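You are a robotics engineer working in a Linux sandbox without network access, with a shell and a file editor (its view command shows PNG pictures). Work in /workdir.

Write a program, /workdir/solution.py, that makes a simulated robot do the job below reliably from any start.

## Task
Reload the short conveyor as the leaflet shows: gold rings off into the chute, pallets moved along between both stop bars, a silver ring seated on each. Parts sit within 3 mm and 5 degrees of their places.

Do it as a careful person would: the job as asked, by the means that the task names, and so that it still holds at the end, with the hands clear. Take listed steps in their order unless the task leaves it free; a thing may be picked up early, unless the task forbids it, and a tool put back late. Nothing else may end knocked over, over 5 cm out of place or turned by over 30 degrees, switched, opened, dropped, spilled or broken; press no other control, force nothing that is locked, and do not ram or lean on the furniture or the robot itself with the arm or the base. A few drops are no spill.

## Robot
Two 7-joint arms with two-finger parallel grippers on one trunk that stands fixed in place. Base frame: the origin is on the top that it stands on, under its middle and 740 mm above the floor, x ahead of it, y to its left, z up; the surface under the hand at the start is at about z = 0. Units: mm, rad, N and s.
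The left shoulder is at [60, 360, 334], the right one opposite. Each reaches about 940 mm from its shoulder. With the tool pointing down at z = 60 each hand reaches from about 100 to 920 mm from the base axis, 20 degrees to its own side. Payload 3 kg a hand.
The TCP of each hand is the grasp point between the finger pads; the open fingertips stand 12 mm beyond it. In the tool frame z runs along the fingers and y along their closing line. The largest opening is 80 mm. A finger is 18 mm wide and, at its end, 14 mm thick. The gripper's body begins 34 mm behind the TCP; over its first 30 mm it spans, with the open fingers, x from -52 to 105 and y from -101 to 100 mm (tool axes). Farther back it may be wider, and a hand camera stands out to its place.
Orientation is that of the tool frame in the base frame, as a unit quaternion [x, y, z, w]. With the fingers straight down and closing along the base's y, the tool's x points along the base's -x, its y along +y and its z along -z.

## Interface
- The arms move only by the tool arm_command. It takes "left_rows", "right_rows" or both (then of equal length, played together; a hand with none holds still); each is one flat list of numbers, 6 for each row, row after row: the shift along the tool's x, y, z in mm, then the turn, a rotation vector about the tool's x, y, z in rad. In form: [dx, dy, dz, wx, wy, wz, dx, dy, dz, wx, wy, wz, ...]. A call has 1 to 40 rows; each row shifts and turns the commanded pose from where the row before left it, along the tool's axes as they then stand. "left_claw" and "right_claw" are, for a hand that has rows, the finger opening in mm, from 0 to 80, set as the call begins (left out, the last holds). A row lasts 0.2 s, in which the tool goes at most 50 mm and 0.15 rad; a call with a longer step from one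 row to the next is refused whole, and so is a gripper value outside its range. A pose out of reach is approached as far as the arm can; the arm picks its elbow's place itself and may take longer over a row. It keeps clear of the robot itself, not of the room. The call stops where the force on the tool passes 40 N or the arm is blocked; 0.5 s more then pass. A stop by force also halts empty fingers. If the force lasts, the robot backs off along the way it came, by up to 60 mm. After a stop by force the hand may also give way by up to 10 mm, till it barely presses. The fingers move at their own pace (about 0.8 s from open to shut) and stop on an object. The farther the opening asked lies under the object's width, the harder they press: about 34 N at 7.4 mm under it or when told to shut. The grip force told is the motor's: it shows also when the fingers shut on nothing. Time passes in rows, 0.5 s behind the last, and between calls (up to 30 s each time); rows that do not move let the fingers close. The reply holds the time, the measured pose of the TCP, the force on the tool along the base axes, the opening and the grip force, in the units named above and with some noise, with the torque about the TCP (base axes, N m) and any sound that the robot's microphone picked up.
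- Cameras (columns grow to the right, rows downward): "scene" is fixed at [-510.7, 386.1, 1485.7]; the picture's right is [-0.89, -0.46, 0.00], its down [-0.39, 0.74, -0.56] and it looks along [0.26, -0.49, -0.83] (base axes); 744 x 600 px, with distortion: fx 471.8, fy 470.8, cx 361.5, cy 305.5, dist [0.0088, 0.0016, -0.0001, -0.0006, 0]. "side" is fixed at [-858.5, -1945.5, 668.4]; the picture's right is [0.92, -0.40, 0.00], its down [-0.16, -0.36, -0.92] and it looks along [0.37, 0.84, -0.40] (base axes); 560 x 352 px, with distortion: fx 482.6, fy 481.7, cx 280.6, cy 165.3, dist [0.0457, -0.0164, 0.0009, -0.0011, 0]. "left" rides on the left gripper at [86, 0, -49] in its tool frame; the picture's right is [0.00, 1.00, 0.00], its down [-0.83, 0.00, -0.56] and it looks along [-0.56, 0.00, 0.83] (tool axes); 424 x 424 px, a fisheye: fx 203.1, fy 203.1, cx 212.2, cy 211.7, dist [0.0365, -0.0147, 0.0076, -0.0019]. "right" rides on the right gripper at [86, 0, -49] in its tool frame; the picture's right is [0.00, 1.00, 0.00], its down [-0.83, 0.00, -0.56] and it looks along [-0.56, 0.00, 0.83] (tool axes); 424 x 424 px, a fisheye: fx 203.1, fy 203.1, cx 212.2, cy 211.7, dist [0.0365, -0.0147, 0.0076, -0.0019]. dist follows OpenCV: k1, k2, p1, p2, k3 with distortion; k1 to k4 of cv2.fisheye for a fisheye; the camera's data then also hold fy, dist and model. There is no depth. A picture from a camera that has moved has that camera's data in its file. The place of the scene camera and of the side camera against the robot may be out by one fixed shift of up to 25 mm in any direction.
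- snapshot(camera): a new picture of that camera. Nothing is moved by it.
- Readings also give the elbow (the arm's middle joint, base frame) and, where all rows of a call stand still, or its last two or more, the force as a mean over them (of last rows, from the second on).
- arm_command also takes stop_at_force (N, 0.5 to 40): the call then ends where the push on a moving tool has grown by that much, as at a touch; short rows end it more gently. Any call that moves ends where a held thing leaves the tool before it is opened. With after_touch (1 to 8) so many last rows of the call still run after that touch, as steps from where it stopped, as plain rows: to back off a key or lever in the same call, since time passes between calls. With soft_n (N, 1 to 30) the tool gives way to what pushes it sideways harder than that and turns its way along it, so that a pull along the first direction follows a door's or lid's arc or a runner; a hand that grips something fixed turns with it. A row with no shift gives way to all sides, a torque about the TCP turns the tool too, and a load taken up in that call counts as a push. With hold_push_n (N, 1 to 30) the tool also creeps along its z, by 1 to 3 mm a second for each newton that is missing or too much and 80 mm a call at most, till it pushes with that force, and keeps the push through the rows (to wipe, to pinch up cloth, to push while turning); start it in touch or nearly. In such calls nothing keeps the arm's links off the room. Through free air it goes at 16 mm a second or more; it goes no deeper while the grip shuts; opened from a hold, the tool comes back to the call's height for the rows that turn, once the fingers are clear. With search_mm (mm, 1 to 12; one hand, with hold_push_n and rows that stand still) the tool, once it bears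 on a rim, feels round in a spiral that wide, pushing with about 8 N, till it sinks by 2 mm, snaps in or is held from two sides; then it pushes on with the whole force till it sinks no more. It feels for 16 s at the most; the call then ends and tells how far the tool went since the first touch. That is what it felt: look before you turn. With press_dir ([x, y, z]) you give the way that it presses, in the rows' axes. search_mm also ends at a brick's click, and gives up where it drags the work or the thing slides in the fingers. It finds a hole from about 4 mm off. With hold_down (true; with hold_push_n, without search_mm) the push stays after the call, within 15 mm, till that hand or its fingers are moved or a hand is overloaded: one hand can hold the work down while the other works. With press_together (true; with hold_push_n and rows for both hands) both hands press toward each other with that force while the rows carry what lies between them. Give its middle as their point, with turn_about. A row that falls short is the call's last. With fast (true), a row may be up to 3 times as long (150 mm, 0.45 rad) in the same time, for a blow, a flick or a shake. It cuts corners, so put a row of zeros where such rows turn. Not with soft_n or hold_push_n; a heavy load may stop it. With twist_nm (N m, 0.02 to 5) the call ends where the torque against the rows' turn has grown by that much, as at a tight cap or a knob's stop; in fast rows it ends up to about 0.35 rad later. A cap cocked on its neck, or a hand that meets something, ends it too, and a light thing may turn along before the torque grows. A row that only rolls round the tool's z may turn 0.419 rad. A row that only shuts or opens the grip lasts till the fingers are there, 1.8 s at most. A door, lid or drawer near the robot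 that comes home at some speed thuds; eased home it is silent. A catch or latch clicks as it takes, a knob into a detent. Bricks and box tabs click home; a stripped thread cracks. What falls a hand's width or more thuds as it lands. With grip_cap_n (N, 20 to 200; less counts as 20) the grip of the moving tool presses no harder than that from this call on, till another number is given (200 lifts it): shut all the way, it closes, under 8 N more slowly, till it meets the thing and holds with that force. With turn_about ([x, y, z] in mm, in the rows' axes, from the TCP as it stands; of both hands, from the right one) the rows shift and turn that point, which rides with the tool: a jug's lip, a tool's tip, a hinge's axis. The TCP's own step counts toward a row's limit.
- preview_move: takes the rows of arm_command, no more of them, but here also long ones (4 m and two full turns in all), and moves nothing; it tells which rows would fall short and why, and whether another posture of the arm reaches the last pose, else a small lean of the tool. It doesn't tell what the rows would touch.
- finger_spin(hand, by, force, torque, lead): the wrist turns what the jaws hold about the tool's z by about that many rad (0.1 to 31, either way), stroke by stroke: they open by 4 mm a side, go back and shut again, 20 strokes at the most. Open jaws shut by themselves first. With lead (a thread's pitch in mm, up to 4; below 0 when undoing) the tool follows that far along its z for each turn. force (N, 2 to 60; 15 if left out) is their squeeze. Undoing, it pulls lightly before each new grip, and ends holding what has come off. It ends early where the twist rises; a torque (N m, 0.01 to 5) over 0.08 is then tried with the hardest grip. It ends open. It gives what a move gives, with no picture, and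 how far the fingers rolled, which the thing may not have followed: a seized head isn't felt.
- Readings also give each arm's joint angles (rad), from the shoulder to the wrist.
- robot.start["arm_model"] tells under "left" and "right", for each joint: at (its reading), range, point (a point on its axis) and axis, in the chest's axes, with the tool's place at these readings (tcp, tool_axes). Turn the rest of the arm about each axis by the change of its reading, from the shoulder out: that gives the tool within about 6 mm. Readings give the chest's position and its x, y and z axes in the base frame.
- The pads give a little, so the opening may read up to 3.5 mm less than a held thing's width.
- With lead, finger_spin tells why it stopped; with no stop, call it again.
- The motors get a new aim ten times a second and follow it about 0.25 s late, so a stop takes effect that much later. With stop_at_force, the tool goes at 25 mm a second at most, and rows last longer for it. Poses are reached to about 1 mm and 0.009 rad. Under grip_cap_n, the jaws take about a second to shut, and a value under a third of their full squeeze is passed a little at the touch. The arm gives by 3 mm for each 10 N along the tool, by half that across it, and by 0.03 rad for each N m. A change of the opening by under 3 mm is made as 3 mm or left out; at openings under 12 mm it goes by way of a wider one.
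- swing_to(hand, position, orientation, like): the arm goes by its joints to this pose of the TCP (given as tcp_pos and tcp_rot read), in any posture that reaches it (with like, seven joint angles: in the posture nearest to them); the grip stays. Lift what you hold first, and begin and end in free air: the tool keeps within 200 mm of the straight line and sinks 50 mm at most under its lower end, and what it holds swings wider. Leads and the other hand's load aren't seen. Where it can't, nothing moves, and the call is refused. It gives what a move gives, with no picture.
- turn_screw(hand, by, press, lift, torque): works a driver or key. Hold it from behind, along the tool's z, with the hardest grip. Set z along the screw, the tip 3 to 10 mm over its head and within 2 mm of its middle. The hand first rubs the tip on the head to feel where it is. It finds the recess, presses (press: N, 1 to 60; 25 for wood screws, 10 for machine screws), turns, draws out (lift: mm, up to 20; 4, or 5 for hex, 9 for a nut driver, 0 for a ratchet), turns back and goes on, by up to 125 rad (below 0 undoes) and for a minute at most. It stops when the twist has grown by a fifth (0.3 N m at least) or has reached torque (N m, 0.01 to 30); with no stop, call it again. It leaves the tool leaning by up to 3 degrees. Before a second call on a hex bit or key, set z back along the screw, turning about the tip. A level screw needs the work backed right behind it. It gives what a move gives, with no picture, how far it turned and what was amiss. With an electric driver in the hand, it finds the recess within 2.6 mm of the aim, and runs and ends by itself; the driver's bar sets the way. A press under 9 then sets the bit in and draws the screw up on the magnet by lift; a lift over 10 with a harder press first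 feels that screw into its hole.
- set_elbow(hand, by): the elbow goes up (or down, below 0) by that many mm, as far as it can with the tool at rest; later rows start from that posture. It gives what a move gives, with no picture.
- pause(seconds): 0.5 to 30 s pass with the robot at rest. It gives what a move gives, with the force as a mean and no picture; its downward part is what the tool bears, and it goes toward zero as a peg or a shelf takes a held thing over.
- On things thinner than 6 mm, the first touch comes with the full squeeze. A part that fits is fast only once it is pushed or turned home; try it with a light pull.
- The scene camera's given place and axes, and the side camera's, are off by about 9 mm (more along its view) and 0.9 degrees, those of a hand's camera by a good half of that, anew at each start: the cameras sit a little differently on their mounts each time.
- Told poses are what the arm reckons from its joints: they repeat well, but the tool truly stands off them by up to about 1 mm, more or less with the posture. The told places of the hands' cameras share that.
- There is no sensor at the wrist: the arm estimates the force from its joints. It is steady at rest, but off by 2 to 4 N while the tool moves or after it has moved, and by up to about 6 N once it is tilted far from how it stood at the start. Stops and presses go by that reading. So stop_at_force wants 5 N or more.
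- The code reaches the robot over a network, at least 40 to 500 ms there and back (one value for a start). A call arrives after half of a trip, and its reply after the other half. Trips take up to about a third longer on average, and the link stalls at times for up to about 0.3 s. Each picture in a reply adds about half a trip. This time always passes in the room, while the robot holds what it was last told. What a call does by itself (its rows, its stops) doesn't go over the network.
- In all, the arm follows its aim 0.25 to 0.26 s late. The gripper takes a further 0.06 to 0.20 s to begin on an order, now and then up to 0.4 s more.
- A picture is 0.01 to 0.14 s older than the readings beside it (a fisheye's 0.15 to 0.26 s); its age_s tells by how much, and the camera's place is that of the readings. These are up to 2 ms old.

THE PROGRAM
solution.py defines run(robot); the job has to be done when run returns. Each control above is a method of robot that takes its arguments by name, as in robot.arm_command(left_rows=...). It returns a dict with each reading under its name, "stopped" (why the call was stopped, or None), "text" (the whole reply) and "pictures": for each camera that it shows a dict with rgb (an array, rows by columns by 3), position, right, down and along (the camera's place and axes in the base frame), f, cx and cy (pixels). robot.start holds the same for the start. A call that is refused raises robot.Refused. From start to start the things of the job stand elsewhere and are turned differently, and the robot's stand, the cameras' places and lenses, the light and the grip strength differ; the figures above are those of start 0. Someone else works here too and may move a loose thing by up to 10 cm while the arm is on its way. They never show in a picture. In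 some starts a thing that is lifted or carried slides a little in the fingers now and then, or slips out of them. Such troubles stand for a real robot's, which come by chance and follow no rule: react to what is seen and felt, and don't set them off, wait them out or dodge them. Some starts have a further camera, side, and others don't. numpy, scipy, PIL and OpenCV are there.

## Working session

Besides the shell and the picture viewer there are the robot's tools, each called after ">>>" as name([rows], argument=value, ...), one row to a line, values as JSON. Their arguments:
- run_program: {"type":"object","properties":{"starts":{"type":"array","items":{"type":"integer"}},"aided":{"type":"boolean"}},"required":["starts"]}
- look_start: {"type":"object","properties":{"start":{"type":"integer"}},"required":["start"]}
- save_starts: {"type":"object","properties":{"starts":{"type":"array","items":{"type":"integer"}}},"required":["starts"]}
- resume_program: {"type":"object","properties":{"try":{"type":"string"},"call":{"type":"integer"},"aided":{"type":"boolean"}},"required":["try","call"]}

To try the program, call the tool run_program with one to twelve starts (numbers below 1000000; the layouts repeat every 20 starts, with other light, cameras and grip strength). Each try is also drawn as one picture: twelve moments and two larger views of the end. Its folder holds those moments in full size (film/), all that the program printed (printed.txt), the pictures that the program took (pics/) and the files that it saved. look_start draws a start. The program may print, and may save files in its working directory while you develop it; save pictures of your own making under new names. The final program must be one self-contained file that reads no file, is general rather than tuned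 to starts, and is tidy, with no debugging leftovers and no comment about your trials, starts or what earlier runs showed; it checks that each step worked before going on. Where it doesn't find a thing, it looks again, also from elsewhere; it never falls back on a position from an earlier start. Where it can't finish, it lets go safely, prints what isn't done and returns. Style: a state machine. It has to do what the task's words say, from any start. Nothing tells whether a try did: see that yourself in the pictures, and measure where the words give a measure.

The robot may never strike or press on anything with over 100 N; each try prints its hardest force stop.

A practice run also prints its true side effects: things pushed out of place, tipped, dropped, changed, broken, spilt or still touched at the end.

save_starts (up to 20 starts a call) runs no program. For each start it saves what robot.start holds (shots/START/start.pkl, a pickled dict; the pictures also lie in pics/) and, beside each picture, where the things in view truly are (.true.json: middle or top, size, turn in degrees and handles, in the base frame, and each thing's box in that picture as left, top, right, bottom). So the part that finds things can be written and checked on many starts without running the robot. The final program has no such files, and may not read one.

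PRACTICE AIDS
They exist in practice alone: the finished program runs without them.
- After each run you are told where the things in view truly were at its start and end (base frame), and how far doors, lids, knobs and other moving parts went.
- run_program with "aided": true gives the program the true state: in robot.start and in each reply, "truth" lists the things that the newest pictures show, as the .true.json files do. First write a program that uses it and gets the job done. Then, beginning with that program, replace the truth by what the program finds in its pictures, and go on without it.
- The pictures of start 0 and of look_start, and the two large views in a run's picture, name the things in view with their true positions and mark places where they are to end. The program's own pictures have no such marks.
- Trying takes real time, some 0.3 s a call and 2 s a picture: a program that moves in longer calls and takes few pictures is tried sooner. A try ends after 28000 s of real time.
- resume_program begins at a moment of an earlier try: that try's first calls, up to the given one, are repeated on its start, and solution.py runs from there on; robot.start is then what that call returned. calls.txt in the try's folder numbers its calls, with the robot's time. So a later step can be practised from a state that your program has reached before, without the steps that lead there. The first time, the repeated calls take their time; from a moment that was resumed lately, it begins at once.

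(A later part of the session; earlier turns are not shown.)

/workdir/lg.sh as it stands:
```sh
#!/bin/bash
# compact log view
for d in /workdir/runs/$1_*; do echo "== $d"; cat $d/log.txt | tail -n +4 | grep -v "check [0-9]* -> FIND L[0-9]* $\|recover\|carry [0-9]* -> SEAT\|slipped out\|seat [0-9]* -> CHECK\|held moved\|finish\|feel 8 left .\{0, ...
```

```bash
cd /workdir && ./lg.sh 018 | grep -v "check [0-9]* -> CHECK\|pallet\|slide\|tilt 0 yaw -*[01] roll 0"
```

```text
== /workdir/runs/018_start11
 DROP leg 1 u 0.70 at [ 87.3 336.3 134.2]
[108] check 0 -> FIND L22 miss [ 2.1 -34.5 10.9] tilt 0.0 ERR [ 0.4 -0.2 0.9] tt 0
 DROP leg 1 u 0.36 at [ 38.9 239.3 135. ]
[199] find 1 -> GRASP L40 gold [ 73.2 248.3 85.4] tilt 36 yaw 0 roll 0 ERR [ 5.7 -1.3 -1.6] tt 37
 unreachable left [331.5 307.7 86.5] 180
 unreachable left [331.5 307.7 86.5] 167
[213] grasp 1 -> CARRY L41 gold [ 73.2 248.3 85.1] tilt 36 yaw -162 roll 0 ERR [ 5.8 -1.2 -1.9] tt 37 tcp-top [ 0.8 -0.3 0.8] w 56.8
 DROP leg 1 u 0.09 at [ 9.9 122.8 135.3]
[288] find 2 -> GRASP L55 gold [ 72.2 164.3 86.6] tilt 33 yaw -0 roll 0 ERR [ 4.8 -0.2 -1.4] tt 34
[305] grasp 2 -> CARRY L56 gold [ 72. 164.3 87.7] tilt 33 yaw 18 roll 0 ERR [ 4.7 -0.2 -0.2] tt 34 tcp-top [ 0.3 -0.2 -0.2] w 57.6
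[331] check 2 -> FIND L58 miss [ 2.9 0.4 -0.2] tilt 0.0 ERR [ 0.5 -0.4 -0.2] tt 0
[348] grasp 2 -> CARRY L63 gold [125.8 213.2 70.4] tilt 0 yaw -45 roll 0 ERR [ 0.4 -0.3 -1.6] tt 0 tcp-top [0.7 0.2 4.9] w 57.8
 DROP leg 1 u 0.19 at [140.1 49.6 145.4]
[425] find 3 -> GRASP L76 red [125.8 40.8 47.2] tilt 9 yaw 1 roll 0 ERR [-1.9 0.5 -0.4] tt 9
[439] grasp 3 -> CARRY L77 red [125.2 40.9 47.8] tilt 9 yaw 1 roll 0 ERR [-2.5 0.7 0.2] tt 9 tcp-top [ 0.4 -0.2 -1.8] w 15.8
[450] carry 3 EXC Slipped tool [383. 102.5 110.2] w 0.0 look 77
[462] find 3 -> GRASP L82 red [127.8 33.6 47.4] tilt 8 yaw -8 roll 0 ERR [-1.9 0.3 -0.2] tt 9
[476] grasp 3 -> DRAG L82 red [127.8 33.6 47.4] tilt 8 yaw -8 roll 0 ERR [-1.9 0.3 -0.2] tt 9 tcp-top [ 30.8 -68.2 87.9] w 80.0
 feel 6 left [-1.4 -0.1 7.1] F [-0.4, 0.2, 0.5] stop
 press {} moved [ 2. 15.6 0.2] F [-2.0, -4.6, 11.9]
[476] drag 3 -> CHECK L82 
[494] find 3 -> GRASP L87 red [131.1 48.6 47.1] tilt 8 yaw -8 roll 0 ERR [-1.7 0.3 -1.5] tt 8
[506] grasp 3 -> CARRY L88 red [131.1 48.6 47.2] tilt 8 yaw -8 roll 0 ERR [-1.7 0.3 -1.4] tt 8 tcp-top [-0.1 -0.1 -1.5] w 15.8
[580] check 5 -> FIND L96 miss [0.3 4.2 0. ] tilt 0.0 ERR [ 1. 0. -0.6] tt 0
[607] check 6 -> FIND L100 miss [-1.1 4.1 0. ] tilt 0.0 ERR [ 1.4 0.3 -0.6] tt 0
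[629] check 7 -> FIND L104 miss [1.6 3.7 0. ] tilt 0.0 ERR [ 1. 0.2 -0.6] tt 0
 DROP leg 0 u 0.67 at [158.9 1.8 111.3]
[693] find 8 -> GRASP L118 yellow [165.2 -61.8 24. ] tilt 0 yaw 9 roll 180 ERR [ 0.5 1. -12.6] tt 180
[704] grasp 8 -> CARRY L119 yellow [165.2 -61.8 24. ] tilt 0 yaw 9 roll 180 ERR [ 0.6 1. -12.6] tt 180 tcp-top [0. 0.4 1.5] w 15.6
[733] find 8 -> GRASP L125 yellow [ 8.6 114.8 84.2] tilt 0 yaw 0 roll 180 ERR [ 0.8 0.3 -12.4] tt 180
[744] grasp 8 -> TURN_UP L125 yellow [ 8.6 114.8 84.2] tilt 0 yaw 0 roll 180 ERR [ 0.8 0.3 -12.4] tt 180 tcp-top [ 50.7 -69.7 51. ] w 8
 feel 6 left [0.6 0.3 4.6] F [0.3, 0.8, 0.7] stop
[744] turn_up 8 -> CARRY L127 yellow [ 45.2 108.3 118.6] tilt 90 yaw -159 roll 90 ERR [ 8.4 -3.1 -18. ] tt 90
[799] find 8 -> GRASP L133 yellow [ 8.9 115. 75.9] tilt 0 yaw -0 roll 90 ERR [ 1. -5.4 -10.7] tt 90
[810] grasp 8 -> TURN_UP L133 yellow [ 8.9 115. 75.9] tilt 0 yaw -0 roll 90 ERR [ 1. -5.4 -10.7] tt 90 tcp-top [ 38.1 -69.6 58.7] w 80.
 feel 6 left [0.3 0.8 4.3] F [1.9, -0.6, 0.9] stop
[810] turn_up 8 -> CARRY L135 yellow [ 47.4 105.1 118.5] tilt 90 yaw -159 roll 0 ERR [ 6.6 -14.3 -18.1] tt 90
 DROP leg 1 u 0.56 at [ 73.2 -286.4 135.7]
[922] find 9 -> GRASP L150 silver [ 136.6 -288.7 23.9] tilt 0 yaw 0 roll 180 ERR [ 1.3 0. -2.7] tt 180
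[936] grasp 9 -> CARRY L151 silver [ 136.5 -288.6 23.7] tilt 0 yaw 0 roll 180 ERR [ 1.2 0.1 -2.9] tt 180 tcp-top [0. 0.1 0.7] w 57.4
 feel 12 left [0.8 0.1 1.2] F [1.3, 1.3, -0.5] stop
 DROP leg 1 u 0.81 at [ 27.4 -219.4 134.8]
[1081] find 10 -> GRASP L177 silver [ 149.6 -213.2 28.5] tilt 11 yaw 2 roll 180 ERR [ 2.2 0.6 -3.1] tt 169
[1093] grasp 10 -> CARRY L178 silver [ 149.5 -213.1 29.6] tilt 11 yaw -13 roll 180 ERR [ 2.1 0.7 -1.9] tt 169 tcp-top [ 0.3 -0.5 1.4] w
 feel 8 left [ 0.4 0.6 22.9] F [1.8, 0.2, -4.8] stop
 press {'soft_n': 2} moved [ 1.8 1.7 -0.3] F [1.8, -0.9, 6.4]
 press {'search_mm': 4} moved [-0.4 -2.9 -3. ] F [4.4, 0.3, 3.9]
[1114] seat 10 -> CARRY L182 
 feel 8 left [ 0.3 0.2 23.4] F [1.9, 0.1, -5.1] stop
 press {'soft_n': 2} moved [ 0.9 1.1 -0.6] F [2.4, 0.3, 5.0]
 press {'search_mm': 4} moved [-0.5 1.2 -0.3] F [-0.4, -0.5, 2.6]
[1144] seat 10 -> PUT_BACK L186 
 feel 8 left [-0.4 -0.1 4.6] F [1.6, -1.4, -5.4] stop
[1175] put_back 10 -> CHECK L188 
[1193] find 10 -> GRASP L193 silver [ 150.5 -213.2 29.2] tilt 11 yaw -0 roll 180 ERR [ 3.1 0.6 -2.4] tt 170
[1206] grasp 10 -> CARRY L194 silver [ 150.5 -212.9 28.9] tilt 11 yaw -0 roll 180 ERR [ 3.1 0.8 -2.7] tt 170 tcp-top [ 0.3 -0.4 0.9] w 
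 feel 8 left [ 0.8 0.2 23. ] F [1.3, -0.2, -3.7] stop
 press {'soft_n': 2} moved [ 0.9 0.7 -0.3] F [2.3, 3.0, 4.7]
 press {'search_mm': 4} moved [-0.3 1.4 -1.9] F [1.4, -1.3, 1.1]
[1225] seat 10 -> CARRY L198 
 feel 8 left [ 0.2 0.3 23.8] F [1.3, 1.1, -4.1] stop
 press {'soft_n': 2} moved [ 0.6 0.6 -0.5] F [0.3, 2.6, 6.9]
 press {'search_mm': 4} moved [-0.7 0.9 -2. ] F [0.9, -0.9, 1.5]
[1258] seat 10 -> PUT_BACK L202 
 feel 8 left [-0.2 0.7 3.6] F [3.4, -1.0, -6.0] stop
[1286] put_back 10 -> CHECK L204 
[1306] find 10 -> GRASP L209 silver [ 150.1 -212.4 29.5] tilt 13 yaw -1 roll 180 ERR [ 2.7 0.4 -2.1] tt 169
[1320] grasp 10 -> CARRY L210 silver [ 150.4 -212.1 28. ] tilt 13 yaw -16 roll 180 ERR [ 3. 0.7 -3.6] tt 169 tcp-top [ 0.2 -0.5 1.1] w 
 feel 8 left [-0.2 -0.6 24.7] F [1.6, 1.1, -3.5] stop
 press {'soft_n': 2} moved [ 0.5 0.6 -0.1] F [2.5, 0.9, 5.9]
 press {'search_mm': 4} moved [-1.6 0.7 -1.4] F [3.6, -6.4, 3.8]
[1341] seat 10 -> CARRY L214 
 feel 8 left [ 0.5 -0. 24.1] F [2.4, 0.2, -4.5] stop
 press {'soft_n': 2} moved [ 0.8 0.2 -0.2] F [2.9, 2.2, 5.6]
 press {'search_mm': 4} moved [-0.3 1.3 -0.6] F [0.9, -2.1, 4.7]
[1374] seat 10 -> PUT_BACK L218 
 feel 8 left [-0.2 0.4 5.5] F [2.6, -0.7, -5.5] stop
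[1404] put_back 10 -> CHECK L220 
[1426] find 10 -> GRASP L225 silver [ 150.5 -211.1 29.4] tilt 11 yaw 2 roll 180 ERR [ 3.1 0.7 -2.2] tt 169
[1440] grasp 10 -> CARRY L226 silver [ 150.4 -210.8 28.9] tilt 11 yaw -13 roll 180 ERR [ 3. 1. -2.7] tt 169 tcp-top [0.3 0. 0.9] w 56.8
 feel 8 left [ 0.1 0.3 23.5] F [2.5, -0.7, -5.3] stop
 press {'soft_n': 2} moved [ 1. 1.3 -1. ] F [2.0, -0.9, 5.4]
 press {'search_mm': 4} moved [-0.7 1.1 -1.2] F [1.4, 1.1, 1.7]
[1460] seat 10 -> CARRY L230 
 feel 8 left [ 0. -0. 23.6] F [2.1, 0.1, -4.5] stop
 press {'soft_n': 2} moved [ 0.5 0.5 -0.3] F [0.7, 0.9, 6.0]
 press {'search_mm': 4} moved [-1.2 0.6 -0.6] F [3.8, -2.0, 3.6]
[1493] seat 10 -> PUT_BACK L234 
 feel 8 left [ 0.1 -0.1 3.6] F [0.8, 1.1, -4.8] stop
[1522] put_back 10 -> CHECK L236 
[1542] find 10 -> GRASP L241 silver [ 150. -210.6 29.2] tilt 11 yaw -1 roll 180 ERR [ 2.5 0.1 -2.4] tt 169
[1556] grasp 10 -> CARRY L242 silver [ 150.2 -210.4 27.9] tilt 11 yaw -1 roll 180 ERR [ 2.8 0.3 -3.7] tt 169 tcp-top [ 0.5 -0.1 1.6] w 
 feel 8 left [-0.3 0.1 23.8] F [1.9, -0.4, -3.8] stop
 press {'soft_n': 2} moved [ 0.6 0.4 -0.3] F [1.8, -0.8, 6.2]
 press {'search_mm': 4} moved [ 0.3 1.2 -2.3] F [1.0, -0.4, 2.5]
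[1574] seat 10 -> CARRY L246 
 feel 8 left [ 1.2 0.8 23.6] F [1.1, 1.0, -6.3] stop
 press {'soft_n': 2} moved [ 0.6 0.4 -0.2] F [0.2, -0.9, 11.2]
 press {'search_mm': 4} moved [-1.2 1.1 -1.6] F [3.8, -3.6, 2.6]
[1607] seat 10 -> PUT_BACK L250 
 feel 8 left [ 0.5 -0. 4.7] F [1.4, 1.1, -5.3] stop
[1636] put_back 10 -> CHECK L252 
[1655] find 10 -> GRASP L257 silver [ 150.2 -210.5 29.2] tilt 11 yaw 2 roll 180 ERR [ 2.8 0.2 -2.4] tt 169
[1668] grasp 10 -> CARRY L258 silver [ 150.4 -210.4 28.8] tilt 11 yaw -13 roll 180 ERR [ 2.9 0.4 -2.8] tt 169 tcp-top [ 0.7 -0.2 2. ] w
 feel 8 left [-0.2 0.4 22.9] F [1.8, -0.8, -5.3] stop
 press {'soft_n': 2} moved [ 0.5 0.4 -0.4] F [1.3, -3.4, 8.8]
 press {'search_mm': 4} moved [-1.3 0.1 -1.2] F [3.2, -1.3, 2.4]
[1685] seat 10 -> CARRY L262 
 feel 8 left [ 0.1 -0.1 23.2] F [2.1, 0.2, -3.3] stop
 press {'soft_n': 2} moved [ 0.4 0.2 -0.2] F [1.9, -0.6, 7.3]
 press {'search_mm': 4} moved [-0.6 0.9 -1.7] F [2.8, -2.4, -0.4]
[1715] seat 10 -> PUT_BACK L266 
 feel 8 left [-0.3 -0.1 4. ] F [2.5, -0.2, -5.3] stop
[1743] put_back 10 -> CHECK L268 
[1761] find 10 -> GRASP L273 silver [ 150. -210.5 28.8] tilt 10 yaw 0 roll 180 ERR [ 2.6 0.3 -2.8] tt 169
[1774] grasp 10 -> CARRY L274 silver [ 150. -209.9 28.4] tilt 10 yaw 0 roll 180 ERR [ 2.6 0.8 -3.1] tt 169 tcp-top [ 0.3 -0.5 1.4] w 58
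 feel 8 left [ 0.2 -0.1 22.7] F [0.5, 0.7, -4.6] stop
 press {'soft_n': 2} moved [ 0.4 0.5 -0.2] F [0.7, 1.6, 7.3]
 press {'search_mm': 4} moved [-0.3 0.9 -2.3] F [-2.0, 1.2, 4.6]
[1793] seat 10 -> CARRY L278 
 feel 8 left [ 0.3 0.5 23.5] F [2.8, -1.2, -5.2] stop
 press {'soft_n': 2} moved [ 0.5 0.9 -0.5] F [3.4, -0.1, 7.4]
 press {'search_mm': 4} moved [-1.3 0.9 -1.6] F [2.0, -2.0, 2.8]
[1825] seat 10 -> PUT_BACK L282 
 feel 8 left [-0.6 0.1 3.8] F [3.2, -0.5, -5.0] stop
[1855] put_back 10 -> CHECK L284 
[1876] find 10 -> GRASP L289 silver [ 149.5 -209.9 29.4] tilt 13 yaw 3 roll 180 ERR [ 3.1 -0.1 -2.2] tt 169
[1888] grasp 10 -> CARRY L290 silver [ 149.6 -209.8 28.5] tilt 13 yaw -13 roll 180 ERR [ 3.2 -0. -3.1] tt 169 tcp-top [ 0.2 -0.4 0.9] w
 feel 8 left [-0.3 0.2 23.9] F [1.0, 0.5, -4.6] stop
 press {'soft_n': 2} moved [ 0.4 0.5 -0.2] F [0.5, -3.1, 10.0]
 press {'search_mm': 4} moved [-1.4 0.9 -1.3] F [2.4, -1.4, 4.9]
[1908] seat 10 -> CARRY L294 
 feel 8 left [-0.7 0.4 23.6] F [1.7, -0.2, -5.3] stop
 press {'soft_n': 2} moved [ 1.3 1.1 -0.4] F [0.9, -1.7, 8.2]
 press {'search_mm': 4} moved [-1.2 1. -1. ] F [3.9, -1.3, 3.0]
[1939] seat 10 -> PUT_BACK L298 
 feel 8 left [-0.3 0.2 5. ] F [3.0, -1.6, -3.8] stop
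[1969] put_back 10 -> CHECK L300 
[1984] check 10 -> FINISH L301 
== /workdir/runs/018_start13
 DROP leg 1 u 0.83 at [ 98.2 336.3 134.3]
[153] seat 0 EXC Blocked stopped in row 2 (left hand): the force on the tool passed its limit at 40 N (the readings are from after the 
seat: stopped in row 2 (left hand): the force on the tool passed its limit at 40 N (the readings are from after the stop); the commande
 feel 8 left [-0.2 0.2 3.8] F [-0.1, 1.3, -3.4] stop
[154] put_back 0 -> CHECK L29 
[210] seat 0 EXC Blocked stopped in row 2 (left hand): the force on the tool passed its limit at 41 N (the readings are from after the 
seat: stopped in row 2 (left hand): the force on the tool passed its limit at 41 N (the readings are from after the stop); the commande
 feel 8 left [-0.1 -0.2 3.1] F [-0.1, 0.6, -3.3] stop
[212] put_back 0 -> CHECK L37 
[266] seat 0 EXC Blocked stopped in row 2 (left hand): the force on the tool passed its limit at 40 N (the readings are from after the 
seat: stopped in row 2 (left hand): the force on the tool passed its limit at 40 N (the readings are from after the stop); the commande
[267] put_back 0 -> CHECK L44 
[321] seat 0 EXC Blocked stopped in row 2 (left hand): the force on the tool passed its limit at 40 N (the readings are from after the 
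seat: stopped in row 2 (left hand): the force on the tool passed its limit at 40 N (the readings are from after the stop); the commande
 feel 8 left [ 0.7 -0.1 3.9] F [-1.4, 1.4, -3.2] stop
[322] put_back 0 -> CHECK L52 
[372] seat 0 EXC Blocked stopped in row 2 (left hand): the force on the tool passed its limit at 40 N (the readings are from after the 
seat: stopped in row 2 (left hand): the force on the tool passed its limit at 40 N (the readings are from after the stop); the commande
 feel 8 left [-0.7 -0.1 3.5] F [-0.3, 0.2, -3.1] stop
[373] put_back 0 -> CHECK L60 
[425] seat 0 EXC Blocked stopped in row 2 (left hand): the force on the tool passed its limit at 42 N (the readings are from after the 
seat: stopped in row 2 (left hand): the force on the tool passed its limit at 42 N (the readings are from after the stop); the commande
 feel 8 left [0.1 0.3 3.3] F [-0.3, 1.2, -3.2] stop
[426] put_back 0 -> CHECK L68 
[478] seat 0 EXC Blocked stopped in row 2 (left hand): the force on the tool passed its limit at 64 N (the readings are from after the 
seat: stopped in row 2 (left hand): the force on the tool passed its limit at 64 N (the readings are from after the stop); the commande
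 feel 8 left [-0.2 -0.4 3.7] F [0.3, -0.1, -3.1] stop
[479] put_back 0 -> CHECK L76 
[523] carry 0 EXC Slipped tool [298.1 271.9 133.8] w 0.0 look 82
[531] check 0 -> FINISH L83 
== /workdir/runs/018_start14
 DROP leg 1 u 0.05 at [ 9.3 335. 134.2]
[125] find 0 -> GRASP L27 gold [ 72.5 345.3 86.3] tilt 38 yaw -0 roll 0 ERR [ 6. 0.1 -1.9] tt 37
[144] grasp 0 -> CARRY L28 gold [ 72.4 345.3 87. ] tilt 38 yaw -0 roll 0 ERR [ 5.9 0.1 -1.3] tt 37 tcp-top [ 1. -0. -0.] w 56.5
 DROP leg 0 u 0.87 at [ -1.2 225. 127.7]
 DROP leg 0 u 0.63 at [ -1.8 115.1 121.9]
 DROP leg 1 u 0.31 at [119.7 39.6 145.3]
[414] find 3 -> GRASP L69 red [127.8 151.4 15.6] tilt 0 yaw 22 roll 90 ERR [ 0.8 -6.2 -10.7] tt 90
[429] grasp 3 -> DRAG L69 red [127.8 151.4 15.6] tilt 0 yaw 22 roll 90 ERR [ 0.8 -6.2 -10.7] tt 90 tcp-top [ 56.7 -68.4 118.9] w 79.6
red stop bar into its holes: the part cannot be grasped where it lies
[429] drag 3 -> CHECK L69 
[435] find 3 -> GRASP L74 red [113.7 147.1 113.2] tilt 24 yaw 18 roll 180 ERR [-13.4 -10.5 86.9] tt 90
[451] grasp 3 -> RECOVER L75 red [113.7 147.1 113.2] tilt 24 yaw 18 roll 180 ERR [-13.4 -10.5 86.9] tt 90 tcp-top [ 1.2 0.2 43.2] w 29.
[464] find 3 -> GRASP L80 red [127.8 151.3 15.2] tilt 0 yaw 22 roll 90 ERR [ 0.7 -6.3 -11.2] tt 90
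[479] grasp 3 -> DRAG L80 red [127.8 151.3 15.2] tilt 0 yaw 22 roll 90 ERR [ 0.7 -6.3 -11.2] tt 90 tcp-top [ 51.4 -71.4 120.9] w 79.6
red stop bar into its holes: the part cannot be grasped where it lies
[479] drag 3 -> CHECK L80 
[485] find 3 -> GRASP L85 red [127.7 151.3 15.7] tilt 0 yaw 22 roll 90 ERR [ 0.6 -6.3 -10.7] tt 90
[501] grasp 3 -> DRAG L85 red [127.7 151.3 15.7] tilt 0 yaw 22 roll 90 ERR [ 0.6 -6.3 -10.7] tt 90 tcp-top [ 58. -67.4 119. ] w 79.6
red stop bar into its holes: the part cannot be grasped where it lies
[501] drag 3 -> CHECK L85 
[507] find 3 -> GRASP L90 red [113.9 147.4 113.9] tilt 27 yaw 18 roll 90 ERR [-13.2 -10.3 87.5] tt 90
[523] grasp 3 -> RECOVER L91 red [113.9 147.4 113.9] tilt 27 yaw 18 roll 90 ERR [-13.2 -10.3 87.5] tt 90 tcp-top [ 0.5 -0. 47.1] w 38.2
[536] find 3 -> GRASP L96 red [127.8 151.4 15.7] tilt 0 yaw 22 roll 90 ERR [ 0.7 -6.2 -10.6] tt 90
[551] grasp 3 -> DRAG L96 red [127.8 151.4 15.7] tilt 0 yaw 22 roll 90 ERR [ 0.7 -6.2 -10.6] tt 90 tcp-top [ 50.6 -71.1 119.6] w 79.6
red stop bar into its holes: the part cannot be grasped where it lies
[551] drag 3 -> CHECK L96 
[558] find 3 -> GRASP L101 red [128. 151.4 15.7] tilt 0 yaw 22 roll 90 ERR [ 0.9 -6.2 -10.6] tt 90
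[573] grasp 3 -> DRAG L101 red [128. 151.4 15.7] tilt 0 yaw 22 roll 90 ERR [ 0.9 -6.2 -10.6] tt 90 tcp-top [ 57.1 -68.9 119.2] w 79.6
red stop bar into its holes: the part cannot be grasped where it lies
[573] drag 3 -> CHECK L101 
[578] find 3 -> GRASP L106 red [127.8 151.4 15.4] tilt 0 yaw 22 roll 90 ERR [ 0.7 -6.2 -10.9] tt 90
[593] grasp 3 -> DRAG L106 red [127.8 151.4 15.4] tilt 0 yaw 22 roll 90 ERR [ 0.7 -6.2 -10.9] tt 90 tcp-top [ 51.2 -71.1 119.8] w 79.6
red stop bar into its holes: the part cannot be grasped where it lies
[593] drag 3 -> CHECK L106 
[599] find 3 -> GRASP L111 red [128. 151.3 15.8] tilt 0 yaw 22 roll 90 ERR [ 0.9 -6.3 -10.6] tt 90
[613] grasp 3 -> DRAG L111 red [128. 151.3 15.8] tilt 0 yaw 22 roll 90 ERR [ 0.9 -6.3 -10.6] tt 90 tcp-top [ 51.4 -71.1 120.3] w 79.6
red stop bar into its holes: the part cannot be grasped where it lies
[613] drag 3 -> CHECK L111 
[619] find 3 -> GRASP L116 red [127.9 151.3 15.5] tilt 0 yaw 22 roll 90 ERR [ 0.8 -6.3 -10.9] tt 90
[634] grasp 3 -> DRAG L116 red [127.9 151.3 15.5] tilt 0 yaw 22 roll 90 ERR [ 0.8 -6.3 -10.9] tt 90 tcp-top [ 58.6 -67.8 120.2] w 79.6
red stop bar into its holes: the part cannot be grasped where it lies
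[634] drag 3 -> CHECK L116 
[640] find 3 -> GRASP L121 red [111. 146.7 116.9] tilt 24 yaw 18 roll 180 ERR [-16.1 -10.9 90.6] tt 90
[654] grasp 3 -> RECOVER L122 red [111. 146.7 116.9] tilt 24 yaw 18 roll 180 ERR [-16.1 -10.9 90.6] tt 90 tcp-top [-0.1 -0.8 43. ] w 29
[667] find 3 -> GRASP L127 red [127.8 151.5 15.6] tilt 0 yaw 22 roll 90 ERR [ 0.7 -6.1 -10.8] tt 90
[682] grasp 3 -> DRAG L127 red [127.8 151.5 15.6] tilt 0 yaw 22 roll 90 ERR [ 0.7 -6.1 -10.8] tt 90 tcp-top [ 50.6 -71.4 120. ] w 79.6
red stop bar into its holes: the part cannot be grasped where it lies
[682] drag 3 -> CHECK L127 
[688] find 3 -> GRASP L132 red [114. 148.7 113.4] tilt 27 yaw 23 roll 90 ERR [-13.1 -9. 87.1] tt 90
[704] grasp 3 -> RECOVER L133 red [114. 148.7 113.4] tilt 27 yaw 23 roll 90 ERR [-13.1 -9. 87.1] tt 90 tcp-top [ 1.7 -0.2 46.7] w 37.4
[718] find 3 -> GRASP L138 red [112.5 147.1 116.2] tilt 4 yaw 17 roll 90 ERR [-14.6 -10.5 89.9] tt 90
[733] grasp 3 -> RECOVER L139 red [112.5 147.8 117.4] tilt 4 yaw 16 roll 90 ERR [-14.5 -9.9 91. ] tt 90 tcp-top [-0.4 -0.2 2.3] w 0.0
[754] find 3 -> GRASP L144 red [127.8 151.4 15.6] tilt 0 yaw 22 roll 90 ERR [ 0.8 -6.2 -10.7] tt 90
[770] grasp 3 -> DRAG L144 red [127.8 151.4 15.6] tilt 0 yaw 22 roll 90 ERR [ 0.8 -6.2 -10.7] tt 90 tcp-top [ 51.8 -69.4 119.8] w 79.9
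red stop bar into its holes: the part cannot be grasped where it lies
[770] drag 3 -> CHECK L144 
[770] check 3 -> FINISH L145 
== /workdir/runs/018_start8
 DROP leg 0 u 0.63 at [ -1.3 335.3 122.4]
 DROP leg 0 u 0.67 at [ -0.8 224.6 122.2]
[218] carry 1 EXC Slipped tool [386.3 218.7 133.9] w 0.0 look 41
[232] find 1 -> GRASP L46 gold [ 72.2 247.6 85.7] tilt 36 yaw 0 roll 0 ERR [ 4.1 0.3 -1.2] tt 37
 unreachable left [379.9 208.3 86.9] 180
 unreachable left [379.9 208.3 86.9] 167
[247] grasp 1 -> CARRY L47 gold [ 72.1 247.4 84.7] tilt 36 yaw -162 roll 0 ERR [ 4. 0.1 -2.2] tt 37 tcp-top [1. 0.4 0.4] w 57.5
 DROP leg 1 u 0.22 at [ 26.5 136.3 134.7]
 feel 12 left [ 0.6 -0.3 1.5] F [-0.1, -0.6, 4.1] 
[363] check 2 -> FIND L63 miss [ 2.3 0.1 -0.5] tilt 0.0 ERR [-0.9 0.3 -0.4] tt 0
[380] grasp 2 -> CARRY L68 gold [124.6 213.6 70. ] tilt 0 yaw -45 roll 0 ERR [-1.5 0.3 -1.9] tt 0 tcp-top [0.2 0. 4.7] w 57.7
 DROP leg 0 u 0.97 at [159.1 58.3 137.7]
[552] check 5 -> FIND L90 miss [-0.4 4.8 0. ] tilt 0.0 ERR [-0.4 -0.7 -0.9] tt 0
[582] check 6 -> FIND L94 miss [0.1 5.1 0. ] tilt 0.0 ERR [ 0.2 -1. -0.9] tt 0
[602] check 7 -> FIND L98 miss [-0.3 5.2 0. ] tilt 0.0 ERR [-0.1 -0.7 -0.9] tt 0
 DROP leg 0 u 0.83 at [160.5 0.8 126.4]
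[669] find 8 -> GRASP L112 yellow [162.8 -45.7 34.6] tilt 0 yaw -6 roll 180 ERR [ -1. -0.5 -13.3] tt 180
[680] grasp 8 -> CARRY L113 yellow [162.8 -45.4 34.4] tilt 0 yaw -6 roll 180 ERR [ -1. -0.2 -13.5] tt 180 tcp-top [25.2 -2.9 1.4] w 15.
[710] find 8 -> GRASP L119 yellow [ 8.4 115.4 83.3] tilt 0 yaw -0 roll 180 ERR [ -0.2 -0.4 -13.6] tt 180
[721] grasp 8 -> TURN_UP L119 yellow [ 8.4 115.4 83.3] tilt 0 yaw -0 roll 180 ERR [ -0.2 -0.4 -13.6] tt 180 tcp-top [ 47.8 -68.9 52.4] 
 feel 6 left [-0. -1.2 3. ] F [0.5, 1.7, 2.6] stop
[721] turn_up 8 -> CARRY L121 yellow [ 43.7 106.3 117.7] tilt 90 yaw -169 roll 90 ERR [ 7.1 -6.5 -19.2] tt 90
[782] find 8 -> GRASP L127 yellow [ 10. 115.6 75.1] tilt 0 yaw 0 roll 90 ERR [ 0.4 -6.1 -11.7] tt 90
[793] grasp 8 -> TURN_UP L127 yellow [ 10. 115.6 75.1] tilt 0 yaw 0 roll 90 ERR [ 0.4 -6.1 -11.7] tt 90 tcp-top [ 39.7 -69.4 60.7] w 79
 feel 6 left [0.4 0.6 2.9] F [0.6, -0.1, 0.2] stop
[793] turn_up 8 -> CARRY L129 yellow [ 44.7 103.7 117.9] tilt 90 yaw -169 roll 0 ERR [ 3. -18.1 -19. ] tt 90
 DROP leg 1 u 0.90 at [ 23.2 -282.1 135.7]
[1156] check 5 -> FINISH L170 
```

```bash
cd /workdir && wc -l src/*.py && cat src/a_head.py src/b_vision.py
```

```text
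  114 src/a_head.py
  176 src/b_vision.py
  321 src/b_vision2.py
  215 src/c_arm.py
  553 src/d_job.py
 1379 total
"""Reload the short conveyor.

Order of work, as on the leaflet: gold rings into the chute, red stop bar into the
far holes, pallets along to the red bar, yellow stop bar behind them, a silver ring
onto each pallet.  Everything is measured with the two hand cameras, which are first
calibrated on the conveyor's pin holes.  Units are mm, N and rad unless a name or a
comment says degrees.
"""
from contextlib import suppress
from dataclasses import dataclass, field
from enum import Enum, auto
from itertools import product

import cv2
import numpy as np
from scipy.ndimage import gaussian_filter1d, maximum_filter
from scipy.optimize import least_squares
from scipy.signal import find_peaks
from scipy.spatial.transform import Rotation

# ---------------------------------------------------------------------------
# Dimensions.  The conveyor's frame has its origin on the table under the middle of
# the conveyor, x across it (toward the chute) and y along it (toward the chute's
# closed end).  A part's frame has its origin in the middle of its top face.
# ---------------------------------------------------------------------------
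DECK_Z = 60.0
PIN_X = 46.0
HOLE_Z = 59.0
HOLE_Y = {"yellow": -13.0, "red": -345.0}

PLATE_Z, BOSS_Z, PEG_Z = 74.0, 87.0, 99.0
PALLET_WIDTH, PEG_WIDTH = 104.0, 22.0
PALLET_Y = (-284.7, -180.4, -76.1)

CHUTE_TOP = (125.0, 265.0, 60.0)    # middle of the chute, level with its side walls
CHUTE_HALF = (33.75, 106.7)         # from there to the side walls and to the end wall
CHUTE_FLOOR_Z = 50.0
CHUTE_Y = (338.0, 277.3, 216.6)

RING_WIDTH, RING_HEIGHT = 58.0, 22.0
RING_EDGES = (11.5, 28.7)       # radii of the bore and the rim
RING_BANDS = {"gold": (13.85, 26.2), "silver": (13.6, 26.0)}     # mean radii of the bright hub and rim faces
BAR_LENGTH, BAR_WIDTH, BAR_HEIGHT, PIN_LENGTH = 116.0, 16.0, 24.0, 12.0

UP = np.array([0.0, 0.0, 1.0])


# ---------------------------------------------------------------------------
# Geometry
# ---------------------------------------------------------------------------
def unit(v):
    return v / np.maximum(np.linalg.norm(v, axis=-1, keepdims=True), 1e-9)


def turn(rotvec):
    return Rotation.from_rotvec(rotvec).as_matrix()


def yawed(degrees):
    return turn(np.radians(degrees) * UP)


def pitched(degrees):
    return turn([0, np.radians(degrees), 0])


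def wrap(angle, period):
    return (angle + period / 2) % period - period / 2


@dataclass
class Pose:
    pos: np.ndarray
    rot: np.ndarray = field(default_factory=lambda: np.eye(3))

    def __post_init__(self):
        self.pos = np.array(self.pos, float)

    def __matmul__(self, other):
        return Pose(self.apply(other.pos), self.rot @ other.rot)

    def apply(self, points):
        return np.asarray(points, float) @ self.rot.T + self.pos

    def local(self, points):
        return (np.asarray(points, float) - self.pos) @ self.rot

    def inverse(self):
        return Pose(-self.pos @ self.rot, self.rot.T)

    def shifted(self, way):
        return Pose(self.pos + way, self.rot)

    def raised(self, dz):
        return self.shifted(dz * UP)

    def turned(self, degrees):
        """Turned about its own z axis."""
        return Pose(self.pos, self.rot @ yawed(degrees))

    def at_height(self, z):
        return self.raised(z - self.pos[2])

    @property
    def yaw(self):
        """Heading of the x axis, in degrees."""
        return np.degrees(np.arctan2(self.rot[1, 0], self.rot[0, 0]))

    @property
    def tilt(self):
        """Angle of the z axis from the vertical, in degrees."""
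        return np.degrees(np.arccos(np.clip(self.rot[2, 2], -1, 1)))


# ---------------------------------------------------------------------------
# Pictures
# ---------------------------------------------------------------------------
class View:
    """One picture of a hand camera, with the hand's pose and opening at that time."""

    def __init__(self, picture, tool, opening, mount):
        self.picture, self.tool, self.opening = picture, tool, opening
        u, _, vt = np.linalg.svd(np.column_stack([picture[k] for k in ("right", "down", "along")]))
        self.told = Pose(picture["position"], u @ vt)
        self.remount(mount)
        r, g, b = np.moveaxis(np.asarray(picture["rgb"], np.float32), 2, 0)
        grey = (r + g + b) / 3
        self.channels = {"light": np.log(grey + 8), "grey": grey, "red": r - g, "yellow": (r + g) / 2 - b}

    def remount(self, mount):
        """Apply the camera's mounting error: a shift and a turn in its own axes."""
        self.camera = self.told @ Pose(mount[:3], turn(mount[3:]))

    def project(self, points):
        x, y, z = np.moveaxis(self.camera.local(points), -1, 0)
        pic, radius = self.picture, np.maximum(np.hypot(x, y), 1e-9)
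        angle = np.arctan2(radius, z)
        scale = angle * np.polyval([*pic["dist"][::-1], 1.0], angle ** 2) / radius
        return np.stack([pic["cx"] + pic["f"] * x * scale, pic["cy"] + pic["fy"] * y * scale], -1)

    def sample(self, channel, points):
        """Values of a channel at a two-dimensional array of places in space."""
        return cv2.remap(self.channels[channel], self.project(points).astype(np.float32), None,
                         cv2.INTER_LINEAR, borderMode=cv2.BORDER_REPLICATE)

    def behind(self, place, z):
        """The place at height `z` that looks to be where `place` is."""
        eye = self.camera.pos
        return eye + (place - eye) * (z - eye[2]) / (place[2] - eye[2])

    def sees(self, points):
        """Which places lie in the picture and are not hidden by the hand."""
        pixels, size = self.project(points), np.array(self.channels["grey"].shape[::-1])
        seen = np.all((pixels > 2) & (pixels < size - 3), axis=-1)
        seen &= np.linalg.norm(pixels - size / 2, axis=-1) < 0.53 * size[0]
        eye = self.tool.local(self.camera.pos)
        ray = self.tool.local(points) - eye
        for face in (9.0, -9.0):
            share = (face - eye[0]) / np.minimum(ray[..., 0], -1e-6)
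            beside = np.abs(eye[1] + share * ray[..., 1]) - self.opening / 2
            z = eye[2] + share * ray[..., 2]
            finger = (beside > 0) & (z < 12) & (beside < np.where(z < -6, 28, 16))
            seen &= ~((share < 1) & (finger | (z < -31)))
        return seen


def grid(centre, half, step):
    """A level square of places round `centre`, indexed [x, y]."""
    line = np.arange(-half, half + step / 2, step)
    return centre + np.stack([*np.meshgrid(line, line, indexing="ij"), np.zeros((len(line),) * 2)], -1)


def radii(half, step):
    return np.linalg.norm(grid(np.zeros(3), half, step), axis=-1)


def peaks(score, least, apart):
    """Indices of a map's local maxima, best first."""
    found = np.argwhere((score >= least) & (score == maximum_filter(score, apart)))
    return sorted(map(tuple, found), key=lambda index: -score[index])


# ---------------------------------------------------------------------------
# Fitting outlines
# ---------------------------------------------------------------------------
@dataclass
class Outline:
    """Points on a part's visible lines, in the part's frame."""
    points: np.ndarray
    outward: np.ndarray     # level directions across the lines
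    split: int              # the points before and from this index must each agree with a picture
    channel: str
    band: float = 0.0       # half width of a bright band; 0 for an edge
    sign: float = 1.0       # 1: the edge is brighter inside, -1: darker inside, 0: either
    depth: float = 0.0      # height of the side face under an edge

    def placed(self, pose, view):
        """The points in space; where a side face shows, its foot is the outline."""
        points, outward = pose.apply(self.points), self.outward @ pose.rot.T
        facing = np.sum((view.camera.pos - points) * outward, axis=1) > 0
        return points - self.depth * facing[:, None] * pose.rot[:, 2], outward


def circles(all_radii, count):
    angle = np.linspace(0, 2 * np.pi, count, endpoint=False)
    outward = np.column_stack([np.cos(angle), np.sin(angle), 0 * angle])
    return np.vstack([r * outward for r in all_radii]), np.vstack([outward] * len(all_radii))


def sides(*specs):
    """Straight lines, each as (heading of its normal in degrees, distance, half length, points, z)."""
    points, outward = [], []
    for heading, distance, half, count, z in specs:
        normal, along, _ = yawed(heading).T
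        points += [distance * normal + t * along + z * UP for t in np.linspace(-half, half, count)]
        outward += [normal] * count
    return np.array(points), np.array(outward)


def bar_outline(colour, on_side):
    width, height = (BAR_HEIGHT, BAR_WIDTH) if on_side else (BAR_WIDTH, BAR_HEIGHT)
    bevel = 0.2
    ends = [(heading, BAR_LENGTH / 2 - bevel, width / 2 - 3, 8, 0) for heading in (0, 180)]
    flanks = [(heading, width / 2 - bevel, BAR_LENGTH / 2 - 4, 28, 0) for heading in (90, 270)]
    return Outline(*sides(*ends, *flanks), 16, colour, depth=height)


RINGS = {colour: Outline(*circles(bands, 48), 48, "light", band=2.5) for colour, bands in RING_BANDS.items()}
RING_BACK = Outline(*circles(RING_EDGES, 48), 48, "light", sign=0.0)
PALLET = Outline(*sides(*[(heading, PALLET_WIDTH / 2, 21, 12, 0) for heading in (0, 180)],
                        *[(heading, 55.15, 14, 12, 0) for heading in (45, 135, 225, 315)]),
                 24, "grey", sign=-1.0, depth=10.0)
CHUTE = Outline(*sides((90, CHUTE_HALF[1], 28, 16, 5), *[(heading, CHUTE_HALF[0], 95, 40, 0) for heading in (0, 180)]),
                16, "light", band=1.5)


def trace(view, outline, pose, reach):
    """Look across the outline for the real lines: the places found, and how strong they are."""
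    step = 0.25
    points, outward = outline.placed(pose, view)
    blur = 0.8 * outline.band or np.linalg.norm(pose.pos - view.camera.pos) / 200
    margin = int(3 * blur / step)
    offsets = step * np.arange(-int(reach / step) - margin, int(reach / step) + margin + 1)
    profile = view.sample(outline.channel, points[:, None] + offsets[:, None] * outward[:, None])
    order = 2 if outline.band else 1
    response = gaussian_filter1d(profile, blur / step, axis=1, order=order)
    response = -outline.sign * response if outline.sign else np.abs(response)
    response = response[:, margin:-margin] * (blur / step) ** order
    index, best = np.arange(len(points)), response[:, 1:-1].argmax(axis=1) + 1
    before, peak, after = (response[index, best + k] for k in (-1, 0, 1))
    shift = (before - after) / np.minimum(2 * (before + after - 2 * peak), -1e-9)
    found = points + (offsets[margin + best] + step * np.clip(shift, -1, 1))[:, None] * outward
    return points, outward, found, np.where(peak >= np.maximum(before, after), peak, 0.0)


def fit(views, outline, guess, slack, reaches=(4.0, 3.0, 2.0, 1.5, 1.5)):
    """Fit an outline to pictures, starting from `guess`.

    `slack` tells how far the guess may be off, along and about its own axes (mm and
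    degrees).  Returns the pose and the share of the visible outline that agrees with it.
    """
    pose, agreement = guess, 0.0
    axes = np.kron(np.eye(2), guess.rot)
    stiffness = axes / np.r_[slack[:3], np.radians(slack[3:])] ** 2 @ axes.T
    for reach in reaches:
        rows, errors, strengths, groups = [], [], [], []
        for view in views:
            points, outward, found, strength = trace(view, outline, pose, reach)
            normal = unit(np.cross(found - view.camera.pos, np.cross(outward, pose.rot[:, 2])))
            seen = view.sees(points)
            rows.append(np.hstack([normal, np.cross(points - pose.pos, normal)])[seen])
            errors.append(np.sum(normal * (found - points), axis=1)[seen])
            strengths.append(strength[seen])
            groups.append(np.flatnonzero(seen) < outline.split)
        rows, errors, strengths, groups = map(np.concatenate, (rows, errors, strengths, groups))
        if len(errors) < len(outline.points) / 3 or groups.all() or not groups.any():
            return guess, 0.0
        clear = strengths > max(0.25 * np.percentile(strengths, 70), 1e-3)
        offset = np.r_[pose.pos - guess.pos, Rotation.from_matrix(pose.rot @ guess.rot.T).as_rotvec()]
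        move = np.zeros(6)
        for width in (reach, reach / 2, reach / 4):
            weights = clear / (1 + ((errors - rows @ move) / width) ** 2) ** 2
            move = np.linalg.solve(rows.T * weights @ rows + stiffness,
                                   rows.T * weights @ errors - stiffness @ offset)
        pose = Pose(pose.pos + move[:3], turn(move[3:]) @ pose.rot)
        agrees = clear & (np.abs(errors - rows @ move) < 0.9)
        agreement = np.percentile([agrees[groups].mean(), agrees[~groups].mean()], 20)
    return pose, agreement
```

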